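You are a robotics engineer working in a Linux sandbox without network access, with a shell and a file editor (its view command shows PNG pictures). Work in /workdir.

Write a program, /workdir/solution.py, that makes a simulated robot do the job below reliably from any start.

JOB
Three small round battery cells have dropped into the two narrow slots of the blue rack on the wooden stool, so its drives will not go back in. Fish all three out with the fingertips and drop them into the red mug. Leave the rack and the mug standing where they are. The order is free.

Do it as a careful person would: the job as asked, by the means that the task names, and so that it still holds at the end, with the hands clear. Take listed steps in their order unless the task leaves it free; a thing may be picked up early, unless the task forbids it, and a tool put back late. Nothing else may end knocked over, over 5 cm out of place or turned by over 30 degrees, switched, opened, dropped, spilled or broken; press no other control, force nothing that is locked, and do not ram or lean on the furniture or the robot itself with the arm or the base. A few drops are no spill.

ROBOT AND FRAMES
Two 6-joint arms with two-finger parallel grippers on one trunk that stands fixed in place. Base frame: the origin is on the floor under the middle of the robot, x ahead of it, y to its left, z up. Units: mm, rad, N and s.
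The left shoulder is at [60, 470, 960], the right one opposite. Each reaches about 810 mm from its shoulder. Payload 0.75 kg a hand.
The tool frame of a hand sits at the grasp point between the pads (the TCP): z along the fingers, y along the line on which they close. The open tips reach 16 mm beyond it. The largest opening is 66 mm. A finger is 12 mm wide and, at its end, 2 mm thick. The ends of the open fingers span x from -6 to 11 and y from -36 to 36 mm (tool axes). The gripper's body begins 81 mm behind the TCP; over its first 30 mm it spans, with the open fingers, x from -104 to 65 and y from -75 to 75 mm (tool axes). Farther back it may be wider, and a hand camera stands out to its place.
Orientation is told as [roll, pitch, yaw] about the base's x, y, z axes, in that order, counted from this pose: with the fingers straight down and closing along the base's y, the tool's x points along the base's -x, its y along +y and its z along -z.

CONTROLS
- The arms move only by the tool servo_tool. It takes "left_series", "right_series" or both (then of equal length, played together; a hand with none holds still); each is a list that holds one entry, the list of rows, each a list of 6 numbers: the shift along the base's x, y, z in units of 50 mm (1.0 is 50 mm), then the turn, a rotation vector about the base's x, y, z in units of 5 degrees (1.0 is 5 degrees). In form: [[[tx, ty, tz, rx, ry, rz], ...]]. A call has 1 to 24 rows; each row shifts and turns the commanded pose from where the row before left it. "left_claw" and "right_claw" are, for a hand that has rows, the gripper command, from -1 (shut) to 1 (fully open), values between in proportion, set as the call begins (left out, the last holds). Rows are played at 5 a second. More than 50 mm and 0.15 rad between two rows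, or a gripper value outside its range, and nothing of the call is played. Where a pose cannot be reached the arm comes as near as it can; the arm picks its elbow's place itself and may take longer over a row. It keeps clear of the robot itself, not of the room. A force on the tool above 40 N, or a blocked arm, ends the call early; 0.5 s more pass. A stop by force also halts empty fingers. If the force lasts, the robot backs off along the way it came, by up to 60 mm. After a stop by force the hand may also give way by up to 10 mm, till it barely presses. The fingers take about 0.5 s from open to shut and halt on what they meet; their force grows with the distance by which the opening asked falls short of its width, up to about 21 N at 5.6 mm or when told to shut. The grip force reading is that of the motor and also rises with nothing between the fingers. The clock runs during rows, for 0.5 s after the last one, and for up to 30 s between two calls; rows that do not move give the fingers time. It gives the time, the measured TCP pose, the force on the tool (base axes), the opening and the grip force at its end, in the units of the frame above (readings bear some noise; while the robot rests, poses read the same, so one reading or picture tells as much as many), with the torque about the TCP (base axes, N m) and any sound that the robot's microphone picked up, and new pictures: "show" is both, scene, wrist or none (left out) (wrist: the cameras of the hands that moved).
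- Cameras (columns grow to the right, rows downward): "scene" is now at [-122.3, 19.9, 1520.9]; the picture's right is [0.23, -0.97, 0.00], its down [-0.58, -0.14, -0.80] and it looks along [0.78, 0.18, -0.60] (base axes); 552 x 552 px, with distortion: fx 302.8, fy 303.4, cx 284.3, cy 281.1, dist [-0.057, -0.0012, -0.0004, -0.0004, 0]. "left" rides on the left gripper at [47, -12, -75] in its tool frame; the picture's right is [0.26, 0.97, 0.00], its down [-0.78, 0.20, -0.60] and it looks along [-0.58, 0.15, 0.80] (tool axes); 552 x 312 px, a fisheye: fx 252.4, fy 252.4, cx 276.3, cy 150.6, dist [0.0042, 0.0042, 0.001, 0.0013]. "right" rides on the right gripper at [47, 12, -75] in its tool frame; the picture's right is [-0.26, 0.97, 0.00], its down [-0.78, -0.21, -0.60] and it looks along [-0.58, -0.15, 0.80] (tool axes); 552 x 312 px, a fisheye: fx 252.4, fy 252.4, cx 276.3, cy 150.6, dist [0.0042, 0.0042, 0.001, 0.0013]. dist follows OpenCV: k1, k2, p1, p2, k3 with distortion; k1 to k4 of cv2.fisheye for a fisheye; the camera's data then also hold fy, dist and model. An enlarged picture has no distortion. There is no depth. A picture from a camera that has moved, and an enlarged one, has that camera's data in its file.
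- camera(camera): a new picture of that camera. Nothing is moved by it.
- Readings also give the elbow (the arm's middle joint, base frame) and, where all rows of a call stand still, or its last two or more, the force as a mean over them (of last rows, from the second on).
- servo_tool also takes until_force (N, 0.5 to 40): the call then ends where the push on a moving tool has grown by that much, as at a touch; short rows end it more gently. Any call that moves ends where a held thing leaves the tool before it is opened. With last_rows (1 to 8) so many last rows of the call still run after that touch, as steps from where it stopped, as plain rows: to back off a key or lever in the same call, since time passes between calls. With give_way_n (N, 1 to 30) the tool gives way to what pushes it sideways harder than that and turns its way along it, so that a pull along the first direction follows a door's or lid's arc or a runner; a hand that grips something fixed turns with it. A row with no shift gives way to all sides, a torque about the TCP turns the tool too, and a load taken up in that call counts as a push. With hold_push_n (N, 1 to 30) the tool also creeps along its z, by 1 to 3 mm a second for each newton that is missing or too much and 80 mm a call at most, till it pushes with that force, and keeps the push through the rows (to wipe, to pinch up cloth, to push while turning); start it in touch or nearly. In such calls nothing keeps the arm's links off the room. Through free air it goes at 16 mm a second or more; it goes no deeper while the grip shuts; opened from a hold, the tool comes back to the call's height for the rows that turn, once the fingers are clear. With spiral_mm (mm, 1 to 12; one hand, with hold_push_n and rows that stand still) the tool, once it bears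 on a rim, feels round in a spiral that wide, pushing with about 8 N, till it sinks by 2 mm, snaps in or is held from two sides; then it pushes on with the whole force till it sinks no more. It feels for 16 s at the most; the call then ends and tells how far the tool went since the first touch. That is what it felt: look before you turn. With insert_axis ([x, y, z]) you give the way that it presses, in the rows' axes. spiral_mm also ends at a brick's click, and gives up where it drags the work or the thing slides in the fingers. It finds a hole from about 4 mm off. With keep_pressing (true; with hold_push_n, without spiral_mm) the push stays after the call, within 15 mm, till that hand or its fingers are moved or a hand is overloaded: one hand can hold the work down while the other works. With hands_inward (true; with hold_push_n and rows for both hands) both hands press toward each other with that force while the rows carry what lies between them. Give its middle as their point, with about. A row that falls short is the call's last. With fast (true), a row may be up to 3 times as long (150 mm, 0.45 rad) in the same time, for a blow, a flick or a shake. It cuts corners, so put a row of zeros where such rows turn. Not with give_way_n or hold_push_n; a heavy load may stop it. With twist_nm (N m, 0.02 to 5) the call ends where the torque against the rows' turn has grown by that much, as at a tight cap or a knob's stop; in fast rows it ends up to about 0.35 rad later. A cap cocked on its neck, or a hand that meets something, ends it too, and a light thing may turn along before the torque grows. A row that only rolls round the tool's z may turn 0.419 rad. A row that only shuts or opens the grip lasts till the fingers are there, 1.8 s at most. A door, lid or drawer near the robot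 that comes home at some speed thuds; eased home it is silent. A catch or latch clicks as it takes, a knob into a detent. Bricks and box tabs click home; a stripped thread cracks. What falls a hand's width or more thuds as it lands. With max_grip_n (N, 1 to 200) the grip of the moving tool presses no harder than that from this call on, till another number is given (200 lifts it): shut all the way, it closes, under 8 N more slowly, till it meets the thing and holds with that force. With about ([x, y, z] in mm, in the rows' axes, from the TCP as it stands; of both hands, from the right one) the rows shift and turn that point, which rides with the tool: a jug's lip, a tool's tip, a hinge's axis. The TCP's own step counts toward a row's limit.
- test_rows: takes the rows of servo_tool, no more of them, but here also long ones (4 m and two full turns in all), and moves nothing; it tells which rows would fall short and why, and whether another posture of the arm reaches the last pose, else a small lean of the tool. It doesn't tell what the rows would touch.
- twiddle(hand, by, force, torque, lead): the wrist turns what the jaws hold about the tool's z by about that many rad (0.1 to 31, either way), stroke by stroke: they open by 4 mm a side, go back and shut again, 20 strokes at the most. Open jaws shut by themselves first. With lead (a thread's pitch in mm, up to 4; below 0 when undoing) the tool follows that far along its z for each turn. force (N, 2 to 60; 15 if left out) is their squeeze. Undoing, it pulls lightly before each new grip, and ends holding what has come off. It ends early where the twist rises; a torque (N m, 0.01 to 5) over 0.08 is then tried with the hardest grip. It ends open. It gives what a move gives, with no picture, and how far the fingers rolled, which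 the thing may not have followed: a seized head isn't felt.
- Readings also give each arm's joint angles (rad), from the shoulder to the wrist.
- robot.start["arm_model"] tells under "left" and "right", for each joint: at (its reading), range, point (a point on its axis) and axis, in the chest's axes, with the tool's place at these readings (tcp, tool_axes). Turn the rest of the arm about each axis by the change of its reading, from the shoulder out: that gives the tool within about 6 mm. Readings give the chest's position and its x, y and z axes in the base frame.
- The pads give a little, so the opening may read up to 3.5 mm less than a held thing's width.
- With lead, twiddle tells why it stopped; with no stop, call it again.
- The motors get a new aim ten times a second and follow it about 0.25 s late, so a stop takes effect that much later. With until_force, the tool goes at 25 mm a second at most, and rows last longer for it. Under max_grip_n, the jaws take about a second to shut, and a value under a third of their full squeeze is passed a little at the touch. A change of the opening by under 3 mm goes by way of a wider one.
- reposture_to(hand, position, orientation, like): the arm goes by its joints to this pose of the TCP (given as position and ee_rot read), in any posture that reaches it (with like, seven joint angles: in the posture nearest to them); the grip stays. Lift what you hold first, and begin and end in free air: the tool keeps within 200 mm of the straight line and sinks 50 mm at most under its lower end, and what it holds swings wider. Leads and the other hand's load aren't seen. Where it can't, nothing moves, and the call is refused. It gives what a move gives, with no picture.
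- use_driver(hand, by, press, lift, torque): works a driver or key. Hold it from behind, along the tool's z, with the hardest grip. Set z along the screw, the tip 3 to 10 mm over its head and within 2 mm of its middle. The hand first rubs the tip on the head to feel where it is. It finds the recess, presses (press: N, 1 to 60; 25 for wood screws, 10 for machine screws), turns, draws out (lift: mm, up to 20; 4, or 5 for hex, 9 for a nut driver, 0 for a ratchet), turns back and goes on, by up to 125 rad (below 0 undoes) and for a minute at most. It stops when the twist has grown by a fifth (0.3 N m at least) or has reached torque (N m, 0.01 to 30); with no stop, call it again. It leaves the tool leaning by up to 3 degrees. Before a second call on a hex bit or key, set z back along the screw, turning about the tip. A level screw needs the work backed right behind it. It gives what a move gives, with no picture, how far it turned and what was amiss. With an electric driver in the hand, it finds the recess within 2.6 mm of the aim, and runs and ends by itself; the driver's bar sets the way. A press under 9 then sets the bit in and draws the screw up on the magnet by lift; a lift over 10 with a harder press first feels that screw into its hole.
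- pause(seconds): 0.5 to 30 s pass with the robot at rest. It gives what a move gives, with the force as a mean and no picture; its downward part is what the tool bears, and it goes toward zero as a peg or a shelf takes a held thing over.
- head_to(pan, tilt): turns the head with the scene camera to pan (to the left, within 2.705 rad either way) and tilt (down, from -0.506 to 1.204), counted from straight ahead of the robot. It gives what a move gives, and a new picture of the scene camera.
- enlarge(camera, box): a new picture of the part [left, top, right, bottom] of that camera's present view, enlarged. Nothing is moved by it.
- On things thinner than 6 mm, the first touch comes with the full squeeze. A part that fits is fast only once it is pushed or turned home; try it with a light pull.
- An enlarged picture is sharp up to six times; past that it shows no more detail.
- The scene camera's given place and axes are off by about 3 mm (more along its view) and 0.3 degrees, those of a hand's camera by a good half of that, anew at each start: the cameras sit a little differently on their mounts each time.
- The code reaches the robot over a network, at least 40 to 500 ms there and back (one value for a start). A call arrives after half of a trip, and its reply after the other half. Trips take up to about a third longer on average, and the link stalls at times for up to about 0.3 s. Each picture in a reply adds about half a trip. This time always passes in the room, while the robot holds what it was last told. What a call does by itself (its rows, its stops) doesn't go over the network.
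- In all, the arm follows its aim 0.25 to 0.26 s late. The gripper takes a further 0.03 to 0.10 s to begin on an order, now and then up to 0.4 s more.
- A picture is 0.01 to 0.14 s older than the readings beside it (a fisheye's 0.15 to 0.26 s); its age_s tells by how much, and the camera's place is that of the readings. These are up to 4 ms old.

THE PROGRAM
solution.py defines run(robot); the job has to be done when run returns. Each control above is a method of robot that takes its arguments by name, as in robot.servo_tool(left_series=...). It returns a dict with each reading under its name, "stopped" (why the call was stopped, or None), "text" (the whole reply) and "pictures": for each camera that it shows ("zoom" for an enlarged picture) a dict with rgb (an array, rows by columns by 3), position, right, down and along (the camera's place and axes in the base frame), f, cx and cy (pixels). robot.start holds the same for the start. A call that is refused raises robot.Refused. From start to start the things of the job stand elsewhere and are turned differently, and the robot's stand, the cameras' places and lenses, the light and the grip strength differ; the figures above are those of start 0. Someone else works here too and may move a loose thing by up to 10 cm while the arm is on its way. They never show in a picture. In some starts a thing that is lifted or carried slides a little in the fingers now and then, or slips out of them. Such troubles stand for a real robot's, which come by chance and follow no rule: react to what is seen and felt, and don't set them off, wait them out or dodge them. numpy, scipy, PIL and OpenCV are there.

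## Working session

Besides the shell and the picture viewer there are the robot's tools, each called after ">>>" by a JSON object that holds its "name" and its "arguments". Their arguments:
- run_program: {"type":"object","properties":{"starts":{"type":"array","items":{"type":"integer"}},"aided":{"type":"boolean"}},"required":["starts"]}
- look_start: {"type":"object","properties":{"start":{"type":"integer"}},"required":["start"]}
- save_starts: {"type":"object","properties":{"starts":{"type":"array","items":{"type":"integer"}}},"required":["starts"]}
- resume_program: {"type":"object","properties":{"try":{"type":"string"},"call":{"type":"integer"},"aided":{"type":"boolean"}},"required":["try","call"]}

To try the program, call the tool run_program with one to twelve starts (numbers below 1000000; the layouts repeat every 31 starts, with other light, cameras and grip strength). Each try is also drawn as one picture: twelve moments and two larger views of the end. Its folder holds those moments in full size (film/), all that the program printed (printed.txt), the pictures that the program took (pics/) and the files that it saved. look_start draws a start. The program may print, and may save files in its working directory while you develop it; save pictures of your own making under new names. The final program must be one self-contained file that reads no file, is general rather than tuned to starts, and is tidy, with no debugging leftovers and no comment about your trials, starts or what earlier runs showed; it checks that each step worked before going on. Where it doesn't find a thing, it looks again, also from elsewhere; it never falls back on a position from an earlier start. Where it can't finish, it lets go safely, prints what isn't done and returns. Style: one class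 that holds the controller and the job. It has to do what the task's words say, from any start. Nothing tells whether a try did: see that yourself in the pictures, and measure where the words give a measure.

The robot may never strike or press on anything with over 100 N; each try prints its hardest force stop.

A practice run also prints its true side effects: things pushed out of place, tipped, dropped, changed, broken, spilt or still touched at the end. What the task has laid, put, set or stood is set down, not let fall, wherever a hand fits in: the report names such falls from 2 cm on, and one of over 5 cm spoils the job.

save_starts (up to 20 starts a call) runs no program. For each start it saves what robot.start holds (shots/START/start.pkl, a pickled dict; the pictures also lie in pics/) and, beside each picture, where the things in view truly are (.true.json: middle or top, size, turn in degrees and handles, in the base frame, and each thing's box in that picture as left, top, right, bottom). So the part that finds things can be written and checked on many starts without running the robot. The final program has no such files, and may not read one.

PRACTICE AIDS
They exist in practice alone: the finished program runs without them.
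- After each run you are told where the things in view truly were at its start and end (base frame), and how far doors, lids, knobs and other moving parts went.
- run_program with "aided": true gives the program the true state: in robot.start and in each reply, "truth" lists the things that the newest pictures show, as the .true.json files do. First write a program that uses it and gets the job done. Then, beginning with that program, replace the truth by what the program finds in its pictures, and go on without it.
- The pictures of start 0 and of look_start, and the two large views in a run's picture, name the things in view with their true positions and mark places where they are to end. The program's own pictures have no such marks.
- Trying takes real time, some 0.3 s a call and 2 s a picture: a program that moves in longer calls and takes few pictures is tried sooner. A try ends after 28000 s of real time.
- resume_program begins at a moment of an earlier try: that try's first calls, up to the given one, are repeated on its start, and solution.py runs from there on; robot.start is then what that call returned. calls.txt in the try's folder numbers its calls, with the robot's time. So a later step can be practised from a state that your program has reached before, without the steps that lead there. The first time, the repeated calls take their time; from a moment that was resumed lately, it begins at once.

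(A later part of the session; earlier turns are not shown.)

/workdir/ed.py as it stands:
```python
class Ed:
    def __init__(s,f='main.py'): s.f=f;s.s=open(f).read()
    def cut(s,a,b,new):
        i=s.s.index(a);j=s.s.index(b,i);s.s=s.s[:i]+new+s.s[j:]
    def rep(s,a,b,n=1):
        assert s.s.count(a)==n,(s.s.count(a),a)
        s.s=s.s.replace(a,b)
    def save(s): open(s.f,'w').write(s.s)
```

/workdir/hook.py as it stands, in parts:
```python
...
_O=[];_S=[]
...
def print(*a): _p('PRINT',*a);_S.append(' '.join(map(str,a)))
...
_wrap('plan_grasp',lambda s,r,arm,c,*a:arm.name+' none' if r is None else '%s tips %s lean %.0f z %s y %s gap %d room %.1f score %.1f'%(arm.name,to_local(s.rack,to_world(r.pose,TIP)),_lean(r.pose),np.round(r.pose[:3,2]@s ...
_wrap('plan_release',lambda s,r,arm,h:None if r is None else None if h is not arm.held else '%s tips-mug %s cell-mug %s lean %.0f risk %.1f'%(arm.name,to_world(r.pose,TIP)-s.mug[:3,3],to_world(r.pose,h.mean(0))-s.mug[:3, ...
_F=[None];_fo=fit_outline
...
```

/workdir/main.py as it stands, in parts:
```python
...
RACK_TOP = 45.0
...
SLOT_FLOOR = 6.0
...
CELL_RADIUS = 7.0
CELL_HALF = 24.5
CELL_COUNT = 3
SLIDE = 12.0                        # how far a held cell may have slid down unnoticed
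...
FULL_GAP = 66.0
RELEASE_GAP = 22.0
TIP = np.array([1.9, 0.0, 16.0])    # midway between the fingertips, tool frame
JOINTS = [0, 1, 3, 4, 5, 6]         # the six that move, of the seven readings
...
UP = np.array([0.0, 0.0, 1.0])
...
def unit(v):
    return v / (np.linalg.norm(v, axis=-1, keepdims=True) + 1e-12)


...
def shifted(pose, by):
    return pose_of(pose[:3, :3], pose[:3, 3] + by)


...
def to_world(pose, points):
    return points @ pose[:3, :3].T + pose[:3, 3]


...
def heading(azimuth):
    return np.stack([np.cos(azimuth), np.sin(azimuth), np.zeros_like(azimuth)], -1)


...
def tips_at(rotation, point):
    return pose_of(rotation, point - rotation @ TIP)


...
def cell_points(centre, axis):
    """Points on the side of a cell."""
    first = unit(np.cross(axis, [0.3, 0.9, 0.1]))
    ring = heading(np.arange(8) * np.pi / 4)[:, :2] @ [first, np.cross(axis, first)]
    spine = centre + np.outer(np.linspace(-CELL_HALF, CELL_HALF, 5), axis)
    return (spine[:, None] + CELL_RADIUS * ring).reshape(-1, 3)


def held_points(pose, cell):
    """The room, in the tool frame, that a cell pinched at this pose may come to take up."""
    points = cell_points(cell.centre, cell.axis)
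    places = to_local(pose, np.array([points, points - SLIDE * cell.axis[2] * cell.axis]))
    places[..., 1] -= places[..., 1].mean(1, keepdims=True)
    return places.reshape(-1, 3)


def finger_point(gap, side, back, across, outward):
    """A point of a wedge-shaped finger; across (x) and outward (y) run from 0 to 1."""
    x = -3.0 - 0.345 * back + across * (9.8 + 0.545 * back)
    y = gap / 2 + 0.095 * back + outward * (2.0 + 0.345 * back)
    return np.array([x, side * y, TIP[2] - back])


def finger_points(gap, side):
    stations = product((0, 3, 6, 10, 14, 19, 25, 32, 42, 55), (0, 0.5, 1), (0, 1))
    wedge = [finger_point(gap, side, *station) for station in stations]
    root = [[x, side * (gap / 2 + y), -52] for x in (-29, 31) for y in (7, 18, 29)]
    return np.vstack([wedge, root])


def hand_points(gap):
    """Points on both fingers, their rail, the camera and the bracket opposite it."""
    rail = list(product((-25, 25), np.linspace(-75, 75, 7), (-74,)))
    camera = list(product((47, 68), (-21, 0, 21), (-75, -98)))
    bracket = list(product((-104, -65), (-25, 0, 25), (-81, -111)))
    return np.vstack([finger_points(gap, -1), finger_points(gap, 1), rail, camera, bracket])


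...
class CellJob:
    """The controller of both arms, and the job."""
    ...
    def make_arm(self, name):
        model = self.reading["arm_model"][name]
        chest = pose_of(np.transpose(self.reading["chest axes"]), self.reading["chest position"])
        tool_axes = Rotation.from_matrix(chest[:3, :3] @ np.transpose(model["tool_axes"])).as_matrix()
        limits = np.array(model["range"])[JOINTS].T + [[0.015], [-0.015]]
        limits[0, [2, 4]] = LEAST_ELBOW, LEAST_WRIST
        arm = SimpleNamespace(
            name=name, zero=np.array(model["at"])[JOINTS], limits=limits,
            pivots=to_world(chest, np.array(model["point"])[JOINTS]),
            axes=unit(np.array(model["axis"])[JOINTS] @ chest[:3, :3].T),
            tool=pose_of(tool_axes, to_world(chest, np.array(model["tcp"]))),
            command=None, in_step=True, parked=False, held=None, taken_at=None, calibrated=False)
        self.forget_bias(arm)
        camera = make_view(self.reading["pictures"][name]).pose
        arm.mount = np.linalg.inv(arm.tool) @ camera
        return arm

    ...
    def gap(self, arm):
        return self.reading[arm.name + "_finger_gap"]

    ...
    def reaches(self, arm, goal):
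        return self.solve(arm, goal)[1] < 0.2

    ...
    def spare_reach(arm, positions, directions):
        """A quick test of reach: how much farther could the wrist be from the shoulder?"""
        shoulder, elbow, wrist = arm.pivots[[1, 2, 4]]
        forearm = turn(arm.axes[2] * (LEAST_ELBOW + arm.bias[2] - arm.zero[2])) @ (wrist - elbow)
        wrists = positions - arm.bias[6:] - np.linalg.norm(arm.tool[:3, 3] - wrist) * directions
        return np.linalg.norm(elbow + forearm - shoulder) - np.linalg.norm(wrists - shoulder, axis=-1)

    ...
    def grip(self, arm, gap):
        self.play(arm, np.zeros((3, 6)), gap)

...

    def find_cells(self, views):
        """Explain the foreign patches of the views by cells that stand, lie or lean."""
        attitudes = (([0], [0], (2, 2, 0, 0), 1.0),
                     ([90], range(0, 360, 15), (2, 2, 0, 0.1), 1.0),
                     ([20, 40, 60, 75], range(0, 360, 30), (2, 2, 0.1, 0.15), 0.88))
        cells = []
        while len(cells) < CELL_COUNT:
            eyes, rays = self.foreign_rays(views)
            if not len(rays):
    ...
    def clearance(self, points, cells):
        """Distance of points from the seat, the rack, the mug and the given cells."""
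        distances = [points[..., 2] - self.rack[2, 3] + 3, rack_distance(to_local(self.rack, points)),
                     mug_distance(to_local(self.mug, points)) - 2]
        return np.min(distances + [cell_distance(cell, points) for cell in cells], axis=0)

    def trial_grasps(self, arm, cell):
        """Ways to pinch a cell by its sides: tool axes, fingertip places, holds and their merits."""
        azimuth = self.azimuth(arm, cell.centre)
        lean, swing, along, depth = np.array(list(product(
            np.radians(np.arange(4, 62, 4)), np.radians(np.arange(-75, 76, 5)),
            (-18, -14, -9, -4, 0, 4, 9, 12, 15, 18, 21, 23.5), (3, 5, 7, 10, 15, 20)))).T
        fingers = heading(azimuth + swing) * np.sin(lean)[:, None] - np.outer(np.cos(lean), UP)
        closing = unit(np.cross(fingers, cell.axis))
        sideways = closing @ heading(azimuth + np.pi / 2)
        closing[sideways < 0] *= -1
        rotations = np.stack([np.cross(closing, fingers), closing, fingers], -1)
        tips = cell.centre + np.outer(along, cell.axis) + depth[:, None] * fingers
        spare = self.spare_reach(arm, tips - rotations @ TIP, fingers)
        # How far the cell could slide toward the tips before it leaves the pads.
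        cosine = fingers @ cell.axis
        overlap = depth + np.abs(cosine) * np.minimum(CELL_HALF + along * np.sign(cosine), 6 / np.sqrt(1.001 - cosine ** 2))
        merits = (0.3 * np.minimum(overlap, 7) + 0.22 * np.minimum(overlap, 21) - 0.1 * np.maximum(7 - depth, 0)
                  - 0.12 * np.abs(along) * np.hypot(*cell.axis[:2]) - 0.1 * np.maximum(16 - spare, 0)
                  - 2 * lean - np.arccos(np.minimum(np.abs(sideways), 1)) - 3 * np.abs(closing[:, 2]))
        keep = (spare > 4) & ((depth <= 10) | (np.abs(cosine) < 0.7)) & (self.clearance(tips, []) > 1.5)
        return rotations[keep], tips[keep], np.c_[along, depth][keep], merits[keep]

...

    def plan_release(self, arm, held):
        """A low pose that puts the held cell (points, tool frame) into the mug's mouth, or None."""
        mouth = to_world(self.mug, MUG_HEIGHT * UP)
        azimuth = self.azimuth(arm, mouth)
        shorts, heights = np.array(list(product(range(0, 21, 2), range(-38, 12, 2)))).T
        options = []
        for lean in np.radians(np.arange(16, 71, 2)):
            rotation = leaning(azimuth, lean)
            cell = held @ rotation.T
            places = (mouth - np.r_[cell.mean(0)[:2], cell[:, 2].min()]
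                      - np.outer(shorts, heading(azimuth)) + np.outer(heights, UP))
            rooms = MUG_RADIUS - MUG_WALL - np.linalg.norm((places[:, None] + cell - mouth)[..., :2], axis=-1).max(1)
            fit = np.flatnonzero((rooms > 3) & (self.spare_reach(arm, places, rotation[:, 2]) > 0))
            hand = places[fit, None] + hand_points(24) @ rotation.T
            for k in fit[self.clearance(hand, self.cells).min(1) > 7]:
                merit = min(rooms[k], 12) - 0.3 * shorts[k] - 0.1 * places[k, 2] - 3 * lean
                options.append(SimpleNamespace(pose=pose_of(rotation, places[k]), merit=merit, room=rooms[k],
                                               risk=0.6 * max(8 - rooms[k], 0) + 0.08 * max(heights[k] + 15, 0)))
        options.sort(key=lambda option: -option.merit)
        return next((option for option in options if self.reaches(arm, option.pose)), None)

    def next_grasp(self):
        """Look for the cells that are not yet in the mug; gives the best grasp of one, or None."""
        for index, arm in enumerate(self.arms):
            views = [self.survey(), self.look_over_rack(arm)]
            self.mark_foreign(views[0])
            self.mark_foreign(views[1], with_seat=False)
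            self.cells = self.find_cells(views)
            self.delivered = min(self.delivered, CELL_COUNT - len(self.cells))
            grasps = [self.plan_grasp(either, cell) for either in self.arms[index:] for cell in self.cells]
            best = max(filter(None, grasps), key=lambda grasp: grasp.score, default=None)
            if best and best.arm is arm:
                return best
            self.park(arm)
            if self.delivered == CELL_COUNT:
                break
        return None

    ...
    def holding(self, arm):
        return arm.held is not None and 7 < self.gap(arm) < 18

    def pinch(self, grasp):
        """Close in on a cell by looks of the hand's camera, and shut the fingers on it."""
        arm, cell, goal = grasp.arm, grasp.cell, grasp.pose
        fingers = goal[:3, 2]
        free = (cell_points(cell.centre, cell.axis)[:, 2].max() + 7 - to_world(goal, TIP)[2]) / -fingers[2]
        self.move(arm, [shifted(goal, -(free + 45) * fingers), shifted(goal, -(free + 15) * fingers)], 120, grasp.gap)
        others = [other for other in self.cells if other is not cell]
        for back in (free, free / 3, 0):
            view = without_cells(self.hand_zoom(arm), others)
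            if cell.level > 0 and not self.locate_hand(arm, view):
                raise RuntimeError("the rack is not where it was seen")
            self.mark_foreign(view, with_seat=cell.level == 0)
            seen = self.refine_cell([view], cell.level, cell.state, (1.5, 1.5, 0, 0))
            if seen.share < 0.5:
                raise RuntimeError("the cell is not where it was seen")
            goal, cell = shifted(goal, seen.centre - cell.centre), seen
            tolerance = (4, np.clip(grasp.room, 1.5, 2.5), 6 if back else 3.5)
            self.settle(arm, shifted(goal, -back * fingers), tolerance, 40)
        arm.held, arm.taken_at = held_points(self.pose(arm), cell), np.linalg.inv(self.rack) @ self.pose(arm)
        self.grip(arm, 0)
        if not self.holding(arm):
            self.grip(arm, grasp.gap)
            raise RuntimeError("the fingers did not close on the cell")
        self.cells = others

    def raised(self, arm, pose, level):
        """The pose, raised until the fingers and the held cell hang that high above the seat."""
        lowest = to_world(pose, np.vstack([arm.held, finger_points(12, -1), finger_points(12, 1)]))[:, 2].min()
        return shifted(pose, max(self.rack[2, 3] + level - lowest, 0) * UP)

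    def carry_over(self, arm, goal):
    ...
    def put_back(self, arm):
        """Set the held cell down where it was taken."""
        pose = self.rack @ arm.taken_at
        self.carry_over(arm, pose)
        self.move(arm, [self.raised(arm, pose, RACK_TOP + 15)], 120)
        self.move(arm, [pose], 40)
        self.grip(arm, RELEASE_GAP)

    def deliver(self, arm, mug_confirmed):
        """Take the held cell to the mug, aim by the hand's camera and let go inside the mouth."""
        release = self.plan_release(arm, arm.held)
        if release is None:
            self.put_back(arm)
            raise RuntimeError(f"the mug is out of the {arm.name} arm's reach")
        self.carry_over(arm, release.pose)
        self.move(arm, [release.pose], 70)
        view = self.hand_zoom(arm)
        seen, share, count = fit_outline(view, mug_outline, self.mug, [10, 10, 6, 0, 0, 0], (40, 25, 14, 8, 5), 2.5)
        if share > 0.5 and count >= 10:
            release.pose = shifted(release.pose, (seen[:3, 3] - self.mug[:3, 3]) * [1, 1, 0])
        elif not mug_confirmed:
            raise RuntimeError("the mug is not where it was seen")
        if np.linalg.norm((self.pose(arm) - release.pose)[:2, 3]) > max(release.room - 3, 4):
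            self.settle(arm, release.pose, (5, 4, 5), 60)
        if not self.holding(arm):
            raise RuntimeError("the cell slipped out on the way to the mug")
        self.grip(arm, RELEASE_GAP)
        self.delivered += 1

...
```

```bash
cd /workdir && cp main.py main_v8.py && cat main.py hook.py slip.py > solution.py; echo "_SEED=1;_RANGE=(60,170)" >> solution.py
```

```text
(no output)
```

>>> {"name": "run_program", "arguments": {"starts": [56,57,58,59,60,64,65,67], "aided": true}}

```text
start 56: the program ran to its end; ended at 162 s after 102 calls; force stops 0; side effects: none; picture: runs/018_start56/film.png
truly, at the start (base frame, mm): rechargeable cell middle [530.0, -78.0, 769.0], turned -45.0 degrees; mug middle [620.0, -3.0, 786.0], turned 20.0 degrees; rechargeable cell middle [488.0, -35.0, 769.0], turned -45.0 degrees; rechargeable cell middle [509.0, -57.0, 791.0], turned -45.0 degrees; disk rack middle [488.0, -78.0, 761.0], turned -45.0 degrees
truly, at the end (base frame, mm): rechargeable cell middle [522.0, -59.0, 752.0], turned 47.0 degrees; mug middle [620.0, -3.0, 786.0], turned 20.0 degrees; disk rack middle [488.0, -78.0, 761.0], turned -45.0 degrees
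Setback: slip.
Setback: slip.
Not done: only 2 of 3 cells are known to be in the mug. delivered 2

start 57: the program ran to its end; ended at 133 s after 91 calls; force stops 0; side effects: none; picture: runs/018_start57/film.png
truly, at the start (base frame, mm): rechargeable cell middle [530.0, -78.0, 769.0], turned -45.0 degrees; mug middle [567.0, 42.0, 786.0], turned 118.0 degrees; rechargeable cell middle [488.0, -35.0, 769.0], turned -45.0 degrees; rechargeable cell middle [509.0, -57.0, 791.0], turned -45.0 degrees; disk rack middle [488.0, -78.0, 761.0], turned -45.0 degrees
truly, at the end (base frame, mm): mug middle [567.0, 42.0, 786.0], turned 118.0 degrees; rechargeable cell middle [503.0, -54.0, 752.0], turned 38.0 degrees; disk rack middle [488.0, -78.0, 761.0], turned -45.0 degrees
Setback: slip.
Setback: slip.
Not done: only 2 of 3 cells are known to be in the mug. delivered 2

start 58: the program ran to its end; ended at 131 s after 93 calls; force stops 0; side effects: spare cell on the floor; picture: runs/018_start58/film.png
truly, at the start (base frame, mm): rechargeable cell middle [530.0, -78.0, 769.0], turned -45.0 degrees; mug middle [538.0, 70.0, 786.0], turned -44.0 degrees; rechargeable cell middle [488.0, -35.0, 769.0], turned -45.0 degrees; rechargeable cell middle [509.0, -57.0, 791.0], turned -45.0 degrees; disk rack middle [488.0, -78.0, 761.0], turned -45.0 degrees
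truly, at the end (base frame, mm): rechargeable cell middle [538.0, 78.0, 753.0], turned 149.0 degrees; mug middle [539.0, 71.0, 786.0], turned -41.0 degrees; disk rack middle [488.0, -78.0, 761.0], turned -45.0 degrees
Setback: slip.
Setback: slip.
Not done: only 2 of 3 cells are known to be in the mug. delivered 2

start 59: the program ran to its end; ended at 187 s after 132 calls; force stops 0; side effects: none; picture: runs/018_start59/film.png
truly, at the start (base frame, mm): rechargeable cell middle [530.0, -78.0, 769.0], turned -45.0 degrees; mug middle [589.0, 55.0, 786.0], turned 58.0 degrees; rechargeable cell middle [488.0, -35.0, 769.0], turned -45.0 degrees; rechargeable cell middle [509.0, -57.0, 791.0], turned -45.0 degrees; disk rack middle [488.0, -78.0, 761.0], turned -45.0 degrees
truly, at the end (base frame, mm): mug middle [589.0, 55.0, 786.0], turned 58.0 degrees; disk rack middle [488.0, -77.0, 761.0], turned -45.0 degrees
Setback: slip.
Setback: slip.
Setback: slip. delivered 3

start 60: the program ran to its end; ended at 213 s after 139 calls; force stops 0; side effects: none; picture: runs/018_start60/film.png
truly, at the start (base frame, mm): rechargeable cell middle [566.0, -113.0, 769.0], turned -45.0 degrees; mug middle [598.0, 1.0, 786.0], turned 124.0 degrees; rechargeable cell middle [523.0, -71.0, 769.0], turned -45.0 degrees; rechargeable cell middle [544.0, -92.0, 791.0], turned -45.0 degrees; disk rack middle [523.0, -113.0, 761.0], turned -45.0 degrees
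truly, at the end (base frame, mm): mug middle [598.0, 1.0, 786.0], turned 124.0 degrees; rechargeable cell middle [567.0, -125.0, 789.0], turned -47.0 degrees; disk rack middle [524.0, -112.0, 761.0], turned -44.0 degrees
Setback: slip.
Setback: slip.
Setback: the cell is not where it was seen.
Setback: the cell is not where it was seen.
Setback: the cell is not where it was seen.
Setback: the cell is not where it was seen.
Setback: the cell is not where it was seen.
Setback: the cell is not where it was seen.
Setback: the cell is not where it was seen.
Setback: the cell is not where it was seen.
Not done: only 2 of 3 cells are known to be in the mug. delivered 2

start 64: the program ran to its end; ended at 127 s after 93 calls; force stops 0; side effects: none; picture: runs/018_start64/film.png
truly, at the start (base frame, mm): rechargeable cell middle [566.0, -113.0, 769.0], turned -45.0 degrees; mug middle [621.0, -1.0, 786.0], turned 11.0 degrees; rechargeable cell middle [523.0, -71.0, 769.0], turned -45.0 degrees; rechargeable cell middle [544.0, -92.0, 791.0], turned -45.0 degrees; disk rack middle [523.0, -113.0, 761.0], turned -45.0 degrees
truly, at the end (base frame, mm): mug middle [621.0, -1.0, 786.0], turned 11.0 degrees; rechargeable cell middle [594.0, -64.0, 746.0], turned 43.0 degrees; disk rack middle [524.0, -113.0, 761.0], turned -45.0 degrees
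Setback: slip.
Setback: slip.
Not done: only 2 of 3 cells are known to be in the mug. delivered 2

start 65: the program ran to its end; ended at 130 s after 73 calls; force stops 0; side effects: none; picture: runs/018_start65/film.png
truly, at the start (base frame, mm): rechargeable cell middle [530.0, -148.0, 769.0], turned -45.0 degrees; mug middle [560.0, -42.0, 786.0], turned 125.0 degrees; rechargeable cell middle [488.0, -106.0, 769.0], turned -45.0 degrees; rechargeable cell middle [509.0, -128.0, 791.0], turned -45.0 degrees; disk rack middle [488.0, -148.0, 761.0], turned -45.0 degrees
truly, at the end (base frame, mm): mug middle [559.0, -42.0, 786.0], turned 125.0 degrees; rechargeable cell middle [501.0, -121.0, 752.0], turned -149.0 degrees; rechargeable cell middle [559.0, -116.0, 746.0], turned -126.0 degrees; disk rack middle [488.0, -149.0, 761.0], turned -45.0 degrees
Setback: slip.
Setback: slip.
Not done: only 1 of 3 cells are known to be in the mug. delivered 1

start 67: the program ran to its end; ended at 221 s after 124 calls; force stops 0; side effects: none; picture: runs/018_start67/film.png
truly, at the start (base frame, mm): rechargeable cell middle [601.0, -78.0, 769.0], turned -45.0 degrees; mug middle [600.0, 73.0, 786.0], turned -47.0 degrees; rechargeable cell middle [559.0, -35.0, 769.0], turned -45.0 degrees; rechargeable cell middle [579.0, -57.0, 791.0], turned -45.0 degrees; narration page middle [456.0, -894.0, 900.0], its own corners [[309.0, -899.0, 900.0], [472.0, -1041.0, 900.0], [604.0, -890.0, 900.0], [440.0, -748.0, 900.0]], 100% lying open; headphones middle [714.0, -671.0, 937.0], turned -135.0 degrees; prompter top of script key middle [634.0, -965.0, 923.0], slid to -0.0 (shut 0.0, open 2.0); prompter power switch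 middle [533.0, -1062.0, 926.0], turned to -7.0 degrees (shut -7.0, open 7.0); prompter run key middle [665.0, -934.0, 923.0], slid to -0.0 (shut 0.0, open 2.0)
truly, at the end (base frame, mm): rechargeable cell middle [572.0, 87.0, 753.0], turned 0.0 degrees; mug middle [600.0, 73.0, 786.0], turned -47.0 degrees; rechargeable cell middle [599.0, 81.0, 753.0], turned -37.0 degrees; rechargeable cell middle [588.0, 90.0, 759.0], turned -18.0 degrees; disk rack middle [559.0, -78.0, 761.0], turned -45.0 degrees
truly, parts that move: prompter top of script key slides from 0 (shut) to 2 (open) mm: -0 at the start, -0 to -0 on the way, -0 at the end; prompter power switch turns from -7 (shut) to 7 (open) degrees: -7 at the start, -7 to -7 on the way, -7 at the end; prompter run key slides from 0 (shut) to 2 (open) mm: -0 at the start, -0 to -0 on the way, -0 at the end
Setback: slip.
Setback: slip.
Setback: slip. delivered 3
```

```bash
cd /workdir && for s in 56 57 58 59 60 64 65 67; do echo "== $s"; grep -E 'SLIP|find_cells' runs/018_start$s/log.txt | grep -A1 SLIP | grep -v '^--' | sed 's/ sup[0-9]*//g; s/find_cells//' | cut -c12-210; done; echo; awk -F'#' '{split($2,a,"]"); if (a[1]>=80 && a[1]<=92) print}' runs/018_start60/log.txt | cut -c1-200
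```

```text
== 56
 SLIP at [-30.3  27.2 176.5]
  [-0.  30.2 52. ] ax[0.0, -1.0, 0.0] lv45 sh1.00 | [30.3 31.1 30.5] ax[0.0, 0.0, 1.0] lv6 sh0.99 | [-141.7   88.3    7. ] ax[0.89, -0.46, 0.0] lv0 sh0.99 (1.3s)
 SLIP at [ 32.   30.2 169.2]
  [11.3 38.6 13. ] ax[-1.0, -0.05, 0.0] lv6 sh0.98 | [-141.8   88.4    7. ] ax[0.9, -0.44, 0.0] lv0 sh0.99 (0.8s)
== 57
 SLIP at [-18.6  26.7 141.3]
  [-14.2  29.5  52. ] ax[-0.01, 1.0, 0.0] lv45 sh1.00 | [34.  31.8 30.5] ax[0.0, 0.0, 1.0] lv6 sh0.99 | [-7.6 28.6 13. ] ax[-0.99, 0.11, 0.0] lv6 sh0.76 (1.0s)
 SLIP at [ 41.1  30.5 161.8]
  [31.3 34.5 30.5] ax[0.0, 0.0, 1.0] lv6 sh0.98 | [-7.2 28.6 13. ] ax[-0.99, 0.13, 0.0] lv6 sh0.92 (0.8s)
== 58
 SLIP at [-25.1  34.9 110.7]
  [-0.1 29.6 52. ] ax[-0.01, -1.0, 0.0] lv45 sh1.00 | [-29.7  32.4  30.5] ax[0.0, 0.0, 1.0] lv6 sh0.95 | [30.4 31.2 30.5] ax[0.0, 0.0, 1.0] lv6 sh0.99 (1.1s)
 SLIP at [-27.1  68.9 128. ]
  [-29.7  32.6  30.5] ax[0.0, 0.0, 1.0] lv6 sh0.96 
== 59
 SLIP at [-27.8  31.1 123.7]
  [ 0.1 29.5 52. ] ax[-0.0, 1.0, 0.0] lv45 sh1.00 | [-38.3  33.   30.6] ax[-0.42, 0.28, 0.86] lv6 sh0.98 | [30.8 31.3 30.5] ax[0.0, 0.0, 1.0] lv6 sh0.99 (1.2s)
 SLIP at [ 33.2  32.5 159.3]
  [32.  33.9 30.5] ax[0.0, 0.0, 1.0] lv6 sh0.98 | [-38.4  32.4  30.5] ax[-0.41, 0.34, 0.85] lv6 sh0.98 (0.8s)
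 SLIP at [-42.6  60.3 164.6]
  [-47.4  89.5   7. ] ax[-0.91, 0.41, 0.0] lv0 sh1.00 
== 60
 SLIP at [-26.4  37.8 118.1]
  [ 0.1 29.9 52. ] ax[-0.0, 1.0, 0.0] lv45 sh1.00 | [-29.1  30.   30.5] ax[0.0, 0.0, 1.0] lv6 sh0.98 | [30.4 31.1 30.5] ax[0.0, 0.0, 1.0] lv6 sh0.99 (1.3s)
 SLIP at [  2.1  54.2 136.8]
  [37.4 22.4 52. ] ax[-0.34, 0.94, 0.0] lv45 sh0.59 | [-29.2  29.7  30.5] ax[0.0, 0.0, 1.0] lv6 sh0.99 (0.7s)
== 64
 SLIP at [-32.9  34.9 101.8]
  [ 0.1 30.1 52. ] ax[0.0, 1.0, 0.0] lv45 sh1.00 | [-31.1  30.6  30.5] ax[0.0, 0.0, 1.0] lv6 sh0.98 | [30.7 31.3 30.5] ax[0.0, 0.0, 1.0] lv6 sh0.99 (1.2s)
 SLIP at [-10.9  78.4 124.2]
  [30.4 31.1 30.5] ax[0.0, 0.0, 1.0] lv6 sh0.99 | [15.8 85.5  7. ] ax[-1.0, 0.03, 0.0] lv0 sh0.96 (1.0s)
== 65
 SLIP at [-27.9  26.5 174.4]
  [ 8.3 30.3 52. ] ax[0.02, -1.0, 0.0] lv45 sh1.00 | [33.2 31.8 30.5] ax[0.0, 0.0, 1.0] lv6 sh0.94 | [-12.  30.  13.] ax[-0.97, 0.24, 0.0] lv6 sh0.97 (1.1s)
 SLIP at [  1.8  68.2 128.8]
  [-11.6  29.8  13. ] ax[-0.97, 0.24, 0.0] lv6 sh0.96 
== 67
 SLIP at [-28.9  34.9 167.1]
  [ 0.1 30.1 52. ] ax[0.01, 1.0, 0.0] lv45 sh1.00 | [-31.4  32.3  30.5] ax[0.0, 0.0, 1.0] lv6 sh0.97 | [30.8 31.3 30.5] ax[0.0, 0.0, 1.0] lv6 sh0.99 (1.1s)
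 SLIP at [  4.3  38.2 127.8]
  [-16.7  31.5  52. ] ax[-0.0, 1.0, 0.0] lv45 sh1.00 | [30.7 31.4 30.5] ax[0.0, 0.0, 1.0] lv6 sh0.98 (0.9s)
 SLIP at [-14.2  34.2 106.6]
  [-24.1  31.6  52. ] ax[-0.0, 1.0, 0.0] lv45 sh1.00 

[118.7 #80] TRUTH cell [619. -25. 753.] yaw 134.0 tilt 90 | cell [601. -11. 753.] yaw -24.0 tilt 90
[118.7 #80] find_mug [603.4 -13.9 735.9] yaw 130 box-middle [591.2   0.6 735.9] rel [ -9.9 128.4   0. ] 
[118.7 #80] survey rack [ 521.4 -113.3  735.9] yaw -43.9 
[121.5 #81] move r tips [ -3.6 -49.8 169.7] lean 12 err [-0.1 -3.9  0.4] q [0.64, 0.53, 1.26, 0.02, 1.14, 0.02] F 19 gap 65.9 
[121.5 #82] locate_hand True share 0.90 n 120 tips [ -2.9 -48.6 170.4] bias [  5.  -7.  12. -16.  -5. -33.] [-2.7 -0.8 -3.9] 
[121.5 #82] find_cells [39.2 17.6 52. ] ax[0.36, -0.93, 0.0] lv45 sup759 sh0.56 
[121.5 #82] plan_grasp right tips [33.4 33.  45.4] lean 20 z [-0.11, 0.33, -0.94] y [-0.93, -0.36, -0.02] gap 22 room 4.1 score 5.7 (0.7s)
[121.5 #82] plan_grasp left none 
[125.6 #83] move r tips [38.1 22.  79.3] lean 20 err [-0.3 -1.   1. ] q [0.53, 0.87, 0.99, 0.24, 1.01, -0.69] F 21 gap 21.8 
[125.6 #84] locate_hand True share 0.96 n 53 tips [39.2 22.1 79.3] bias [  6.  -8.  17. -18.  -5. -29.] [-0.5 -0.9 -2.7] 
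[125.6 #84] refine_cell [38.2 16.7 52. ] ax[0.36, -0.93, 0.0] lv45 sup-14 sh-0.02 
[125.6 #84] PRINT Setback: the cell is not where it was seen.
[128.0 #85] move r tips [ 46.9   0.2 157.5] lean 20 err [-2.5 -0.6 -2.6] q [0.51, 0.7, 1.04, 0.23, 1.11, -0.69] F 24 gap 21.8 
[130.7 #86] move r tips [ -59.5 -256.4  325.2] lean 13 err [ -3.7   1.7 -10.7] q [0.72, -0.27, 1.8, 0.02, 1.37, 0.03] F 14 gap 21.8 
[130.7 #87] find_mug [603.4 -13.9 735.9] yaw 130 box-middle [591.2   0.7 735.9] rel [ -9.9 128.4   0. ] 
[130.7 #87] survey rack [ 521.4 -113.3  735.9] yaw -43.9 
[133.3 #88] move r tips [ -6.7 -48.7 169.6] lean 12 err [-0.8 -0.5  0.6] q [0.65, 0.53, 1.27, 0.02, 1.13, 0.02] F 19 gap 65.9 
[133.3 #89] locate_hand True share 0.91 n 128 tips [ -8.1 -48.7 169.4] bias [  8.  -9.  18. -18.  -6. -28.] [-1.4 -0.8 -3.7] 
[133.3 #89] find_cells [37.4 22.8 52. ] ax[0.35, -0.94, 0.0] lv45 sup775 sh0.58 
[133.3 #89] plan_grasp right tips [35.5 28.4 45.3] lean 16 z [-0.06, 0.27, -0.96] y [-0.94, -0.35, -0.03] gap 20 room 3.5 score 6.4 (0.7s)
[133.3 #89] plan_grasp left none 
[137.2 #90] move r tips [37.8 15.2 79.5] lean 16 err [ 3.3  1.2 -0.1] q [0.55, 0.87, 0.97, 0.16, 1.06, -0.63] F 22 gap 19.5 
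[137.2 #91] locate_hand True share 0.92 n 48 tips [39.2 15.2 79.9] bias [  8. -11.  23. -20.  -2. -25.] [ 1.4 -0.2 -2.2] 
[137.2 #91] refine_cell [32.9 24.7 52. ] ax[0.35, -0.94, 0.0] lv45 sup108 sh0.20 
[137.2 #91] PRINT Setback: the cell is not where it was seen.
[139.8 #92] move r tips [ 41.   -0.1 155.6] lean 16 err [-4.7  1.4 -0.4] q [0.54, 0.72, 0.99, 0.16, 1.17, -0.62] F 24 gap 19.5 
```

```bash
cd /workdir && python3 - <<'E'
from ed import Ed
e=Ed()
e.cut('    def trial_grasps(','    def plan_release(','''    def trial_grasps(self, arm, cell, width):
        """Ways to pinch a cell across this width: tool axes, fingertip places, holds and merits."""
        by_ends = width == CELL_LENGTH
        offsets = range(-6, 7) if by_ends else (-18, -14, -9, -4, 0, 4, 9, 12, 15, 18, 21, 23.5)
        depths = (0, 2, 4) if by_ends else (3, 5, 7, 10, 15, 20)
        lean, swing, offset, depth = np.array(list(product(
            np.radians(np.arange(4, 62, 4)), np.radians(np.arange(-75, 76, 5)), offsets, depths))).T
        azimuth = self.azimuth(arm, cell.centre)
        fingers = heading(azimuth + swing) * np.sin(lean)[:, None] - np.outer(np.cos(lean), UP)
        axis = self.rack[:3, 0] if by_ends and cell.level == SLOT_FLOOR else cell.axis
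        across = unit(np.cross(fingers, axis))
        closing = np.cross(across, fingers) if by_ends else across
        sideways = closing @ heading(azimuth + np.pi / 2)
        closing[sideways < 0] *= -1
        rotations = np.stack([np.cross(closing, fingers), closing, fingers], -1)
        tips = cell.centre + offset[:, None] * (across if by_ends else axis) + depth[:, None] * fingers
        spare = self.spare_reach(arm, tips - rotations @ TIP, fingers)
        # How far the cell could slide toward the tips before it leaves the pads.
        cosine = fingers @ cell.axis
        overlap = depth + np.abs(cosine) * np.minimum(CELL_HALF + offset * np.sign(cosine),
                                                      6 / np.sqrt(1.001 - cosine ** 2))
        merits = (0.3 * np.minimum(overlap, 7) + 0.22 * np.minimum(overlap, 21) - 0.1 * np.maximum(7 - depth, 0)
                  - 0.12 * np.abs(offset) * np.hypot(*cell.axis[:2]) - 0.1 * np.maximum(16 - spare, 0)
                  - 2 * lean - np.arccos(np.minimum(np.abs(sideways), 1)) - 3 * np.abs(closing[:, 2]))
        firm = np.abs(closing @ cell.axis) > 0.95 if by_ends else (depth <= 10) | (np.abs(cosine) < 0.7)
        keep = firm & (spare > 4) & (self.clearance(tips, []) > 1.5)
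        return rotations[keep], tips[keep], np.c_[offset, depth][keep], merits[keep]

    def plan_grasp(self, arm, cell, width):
        """The best grasp of a cell from which this arm also gets it into the mug, or None."""
        rotations, tips, holds, merits = self.trial_grasps(arm, cell, width)

        def room_for(points, cells):
            placed = tips[:, None] + (points - TIP) @ rotations.transpose(0, 2, 1)
            return self.clearance(placed, cells).min(1)

        gaps = width + np.array([6, 8, 11, 14, 20])
        corners = [finger_point(gaps[1], *station, 1) for station in product((-1, 1), (0, 9, 18), (0, 1))]
        rough = room_for(np.array(corners), self.cells)
        keep = np.argsort(-merits - np.minimum(rough, 4) - 3 * np.minimum(rough, 0))[:1500]
        rotations, tips, holds, merits = rotations[keep], tips[keep], holds[keep], merits[keep]
        shut_and_nearing = np.vstack([hand_points(width - 2), hand_points(gaps[1]) - [0, 0, 35]])
        rooms = np.minimum([room_for(hand_points(gap), self.cells) for gap in gaps], room_for(shut_and_nearing, []))
        scores = np.where(rooms > 0.5, merits + np.minimum(rooms, 4) + 0.15 * rooms, -np.inf)
        best, tried = None, set()
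        for index in np.argsort(-scores, axis=None)[:600]:
            g, k = np.unravel_index(index, scores.shape)
            if scores[g, k] <= (best.score if best else -np.inf):
                break
            pose = tips_at(rotations[k], tips[k])
            if tuple(holds[k]) in tried or not self.reaches(arm, pose):
                continue
            tried.add(tuple(holds[k]))
            release = self.plan_release(arm, held_points(pose, cell), width)
            if release and (best is None or scores[g, k] - release.risk > best.score):
                best = SimpleNamespace(arm=arm, cell=cell, pose=pose, width=width, gap=gaps[g],
                                       room=rooms[g, k], score=scores[g, k] - release.risk)
        return best

    def best_grasp(self, arms):
        """The best grasp of any cell: by its sides or, where there is no room for that, by its ends."""
        for width in (2 * CELL_RADIUS, CELL_LENGTH):
            grasps = [self.plan_grasp(arm, cell, width) for arm in arms for cell in self.cells]
            if any(grasps):
                return max(filter(None, grasps), key=lambda grasp: grasp.score)
        return None

''')
e.rep('''            grasps = [self.plan_grasp(either, cell) for either in self.arms[index:] for cell in self.cells]
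            best = max(filter(None, grasps), key=lambda grasp: grasp.score, default=None)
''','''            best = self.best_grasp(self.arms[index:])
''')
e.rep('def plan_release(self, arm, held):','def plan_release(self, arm, held, width):')
e.rep('hand_points(24)','hand_points(width + 10)')
e.rep('self.plan_release(arm, arm.held)','self.plan_release(arm, arm.held, arm.width)')
e.rep('CELL_HALF = 24.5\n','CELL_LENGTH = 49.0\nCELL_HALF = CELL_LENGTH / 2\n')
e.rep('RELEASE_GAP = 22.0\n','')
e.rep('self.grip(arm, RELEASE_GAP)','self.let_go(arm)',2)
e.rep('''            self.grip(arm, grasp.gap)
''','''            self.let_go(arm)
''')
e.rep('''        return arm.held is not None and 7 < self.gap(arm) < 18
''','''        return arm.held is not None and -7 < self.gap(arm) - arm.width < 4

    def let_go(self, arm):
        self.grip(arm, max(arm.width, self.gap(arm)) + 8)
        arm.held = None
''')
e.rep('''        arm.held, arm.taken_at = held_points(self.pose(arm), cell), np.linalg.inv(self.rack) @ self.pose(arm)
''','''        arm.held, arm.width = held_points(self.pose(arm), cell), grasp.width
        arm.taken_at = np.linalg.inv(self.rack) @ self.pose(arm)
''')
e.rep('held=None, taken_at=None, calibrated=False','calibrated=False, held=None, width=None, taken_at=None')
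e.rep('''        lowest = to_world(pose, np.vstack([arm.held, finger_points(12, -1), finger_points(12, 1)]))[:, 2].min()
        return shifted(pose, max(self.rack[2, 3] + level - lowest, 0) * UP)
''','''        points = np.vstack([arm.held, finger_points(arm.width, -1), finger_points(arm.width, 1)])
        return shifted(pose, max(self.rack[2, 3] + level - to_world(pose, points)[:, 2].min(), 0) * UP)
''')
e.rep('''        free = (cell_points(cell.centre, cell.axis)[:, 2].max() + 7 - to_world(goal, TIP)[2]) / -fingers[2]
''','''        top = max(cell_points(cell.centre, cell.axis)[:, 2].max(), self.rack[2, 3] + RACK_TOP - 5)
        free = (top + 7 - to_world(goal, TIP)[2]) / -fingers[2]
''')
e.save()
e=Ed('hook.py');e.rep('lambda s,r,arm,h:None','lambda s,r,arm,h,w:None');e.save()
E
cat > t10.py <<'E'
import pickle,sys,time
exec(open('main.py').read()+open('hook.py').read())
for run in ('015_start39','014_start34','014_start33','014_start35'):
    D=pickle.load(open(f'/tmp/d/{run}.pkl','rb'))
    j=CellJob.__new__(CellJob);_J[0]=j;e=D[3]
    j.reading=e['reading'];j.rack=e['rack'];j.mug=e['mug']
    for c,a,l in (([11.3,38.6,13],[-1,-.05,0],6),([-7.2,28.6,13],[-.99,.13,0],6),([-12,30,13],[-.97,.24,0],6),([18.3,34.2,13],[.98,.19,0],6),([0,22,13],[1,0,0],6),([0,38,13],[1,0,0],6)):
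        cell=SimpleNamespace(centre=to_world(j.rack,np.array(c)),axis=j.rack[:3,:3]@unit(np.array(a,float)),level=l);j.cells=[cell]
        j.plan_grasp(e['arm'],cell,49.);_O[-1]=run[4:]+str(c)+_O[-1][22:]
_b.print('\n'.join(_O))
E
python3 t10.py
```

```text
start39[11.3, 38.6, 13] right tips [11.3 36.7 12.5] lean 16 z [0.06, 0.27, -0.96] y [-1.0, 0.02, -0.06] gap 55 room 0.6 score -2.5 (1.2s)
start39[-7.2, 28.6, 13] right tips [-7.2 34.3 10.1] lean 12 z [0.01, 0.21, -0.98] y [-1.0, 0.0, -0.01] gap 55 room 1.9 score 0.9 (1.1s)
start39[-12, 30, 13] right tips [-12.   35.8  14.6] lean 16 z [-0.09, 0.26, -0.96] y [-1.0, -0.02, 0.08] gap 55 room 1.2 score -1.7 (0.9s)
start39[18.3, 34.2, 13] right none (0.5s)
start39[0, 22, 13] right none (0.5s)
start39[0, 38, 13] right tips [-0.  36.6 10.5] lean 16 z [-0.01, 0.28, -0.96] y [-1.0, -0.0, 0.01] gap 55 room 1.7 score -0.2 (2.8s)
start34[11.3, 38.6, 13] right tips [11.3 33.7 12. ] lean 12 z [0.08, 0.19, -0.98] y [-1.0, 0.02, -0.08] gap 55 room 1.2 score -2.0 (1.5s)
start34[-7.2, 28.6, 13] right tips [-7.2 29.9  9.1] lean 4 z [-0.0, 0.07, -1.0] y [-1.0, -0.0, 0.0] gap 55 room 1.7 score 1.7 (2.9s)
start34[-12, 30, 13] right tips [-12.2  30.2  11. ] lean 8 z [-0.1, 0.09, -0.99] y [-0.99, -0.01, 0.1] gap 55 room 1.0 score -0.3 (3.0s)
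start34[18.3, 34.2, 13] right none (0.6s)
start34[0, 22, 13] right tips [-0.3 28.1  9.2] lean 4 z [-0.06, 0.03, -1.0] y [-1.0, -0.0, 0.06] gap 55 room 1.1 score 0.6 (1.3s)
start34[0, 38, 13] right tips [-0.  32.6  8.2] lean 8 z [-0.01, 0.14, -0.99] y [-1.0, -0.0, 0.01] gap 55 room 1.4 score 0.2 (4.6s)
start33[11.3, 38.6, 13] right tips [11.3 36.7 12.5] lean 16 z [0.06, 0.27, -0.96] y [-1.0, 0.02, -0.06] gap 55 room 0.5 score -2.7 (1.3s)
start33[-7.2, 28.6, 13] right tips [-7.2 34.3 10.1] lean 12 z [0.0, 0.21, -0.98] y [-1.0, 0.0, -0.0] gap 55 room 1.9 score 1.1 (1.2s)
start33[-12, 30, 13] right tips [-12.   35.8  14.6] lean 16 z [-0.09, 0.26, -0.96] y [-1.0, -0.02, 0.09] gap 55 room 1.2 score -1.8 (1.3s)
start33[18.3, 34.2, 13] right none (0.5s)
start33[0, 22, 13] right none (0.5s)
start33[0, 38, 13] right tips [ 0.  36.6 10.5] lean 16 z [0.01, 0.28, -0.96] y [-1.0, 0.0, -0.01] gap 55 room 1.8 score -0.1 (3.0s)
start35[11.3, 38.6, 13] right none (0.5s)
start35[-7.2, 28.6, 13] right none 
start35[-12, 30, 13] right none 
start35[18.3, 34.2, 13] right none 
start35[0, 22, 13] right none 
start35[0, 38, 13] right none 
```

```bash
cd /workdir && cp main.py main_v9.py && cat main.py hook.py slip.py > solution.py; echo "_SEED=1;_RANGE=(60,170)" >> solution.py
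```

```text
(no output)
```

>>> {"name": "run_program", "arguments": {"starts": [56,57,60,64,65,69], "aided": true}}

```text
start 56: the program ran to its end; ended at 227 s after 140 calls; force stops 0; side effects: none; picture: runs/019_start56/film.png
truly, at the start (base frame, mm): rechargeable cell middle [530.0, -78.0, 769.0], turned -45.0 degrees; mug middle [620.0, -3.0, 786.0], turned 20.0 degrees; rechargeable cell middle [488.0, -35.0, 769.0], turned -45.0 degrees; rechargeable cell middle [509.0, -57.0, 791.0], turned -45.0 degrees; disk rack middle [488.0, -78.0, 761.0], turned -45.0 degrees
truly, at the end (base frame, mm): mug middle [620.0, -3.0, 786.0], turned 20.0 degrees; disk rack middle [488.0, -78.0, 761.0], turned -45.0 degrees
Setback: slip.
Setback: slip.
Setback: slip. delivered 3

start 57: the program ran to its end; ended at 184 s after 128 calls; force stops 0; side effects: none; picture: runs/019_start57/film.png
truly, at the start (base frame, mm): rechargeable cell middle [530.0, -78.0, 769.0], turned -45.0 degrees; mug middle [567.0, 42.0, 786.0], turned 118.0 degrees; rechargeable cell middle [488.0, -35.0, 769.0], turned -45.0 degrees; rechargeable cell middle [509.0, -57.0, 791.0], turned -45.0 degrees; disk rack middle [488.0, -78.0, 761.0], turned -45.0 degrees
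truly, at the end (base frame, mm): mug middle [567.0, 42.0, 786.0], turned 118.0 degrees; disk rack middle [488.0, -78.0, 761.0], turned -45.0 degrees
Setback: slip.
Setback: slip.
Setback: slip. delivered 3

start 60: the program ran to its end; ended at 169 s after 120 calls; force stops 0; side effects: none; picture: runs/019_start60/film.png
truly, at the start (base frame, mm): rechargeable cell middle [566.0, -113.0, 769.0], turned -45.0 degrees; mug middle [598.0, 1.0, 786.0], turned 124.0 degrees; rechargeable cell middle [523.0, -71.0, 769.0], turned -45.0 degrees; rechargeable cell middle [544.0, -92.0, 791.0], turned -45.0 degrees; disk rack middle [523.0, -113.0, 761.0], turned -45.0 degrees
truly, at the end (base frame, mm): mug middle [598.0, 1.0, 786.0], turned 124.0 degrees; rechargeable cell middle [614.0, -69.0, 746.0], turned -122.0 degrees; disk rack middle [532.0, -106.0, 761.0], turned -43.0 degrees
Setback: slip.
Setback: slip.
Setback: the right hand does not come to rest at its goal.
Setback: the rack is not seen in its place.
Not done: only 2 of 3 cells are known to be in the mug. delivered 2

start 64: the program ran to its end; ended at 132 s after 94 calls; force stops 0; side effects: none; picture: runs/019_start64/film.png
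truly, at the start (base frame, mm): rechargeable cell middle [566.0, -113.0, 769.0], turned -45.0 degrees; mug middle [621.0, -1.0, 786.0], turned 11.0 degrees; rechargeable cell middle [523.0, -71.0, 769.0], turned -45.0 degrees; rechargeable cell middle [544.0, -92.0, 791.0], turned -45.0 degrees; disk rack middle [523.0, -113.0, 761.0], turned -45.0 degrees
truly, at the end (base frame, mm): mug middle [621.0, -1.0, 786.0], turned 11.0 degrees; rechargeable cell middle [580.0, -45.0, 763.0], turned -59.0 degrees; disk rack middle [523.0, -113.0, 761.0], turned -45.0 degrees
Setback: slip.
Setback: slip.
Not done: only 2 of 3 cells are known to be in the mug. delivered 2

start 65: the program ran to its end; ended at 235 s after 127 calls; force stops 0; side effects: none; picture: runs/019_start65/film.png
truly, at the start (base frame, mm): rechargeable cell middle [530.0, -148.0, 769.0], turned -45.0 degrees; mug middle [560.0, -42.0, 786.0], turned 125.0 degrees; rechargeable cell middle [488.0, -106.0, 769.0], turned -45.0 degrees; rechargeable cell middle [509.0, -128.0, 791.0], turned -45.0 degrees; disk rack middle [488.0, -148.0, 761.0], turned -45.0 degrees
truly, at the end (base frame, mm): mug middle [560.0, -42.0, 786.0], turned 125.0 degrees; disk rack middle [486.0, -147.0, 761.0], turned -45.0 degrees
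Setback: slip.
Setback: slip.
Setback: the cell is not where it was seen.
Setback: slip. delivered 3

start 69: the program ran to its end; ended at 174 s after 124 calls; force stops 0; side effects: none; picture: runs/019_start69/film.png
truly, at the start (base frame, mm): rechargeable cell middle [530.0, -78.0, 769.0], turned -45.0 degrees; mug middle [560.0, 49.0, 786.0], turned -39.0 degrees; rechargeable cell middle [488.0, -35.0, 769.0], turned -45.0 degrees; rechargeable cell middle [509.0, -57.0, 791.0], turned -45.0 degrees; disk rack middle [488.0, -78.0, 761.0], turned -45.0 degrees
truly, at the end (base frame, mm): mug middle [560.0, 49.0, 786.0], turned -39.0 degrees; disk rack middle [488.0, -78.0, 761.0], turned -45.0 degrees
Setback: slip.
Setback: slip.
Setback: slip. delivered 3
```

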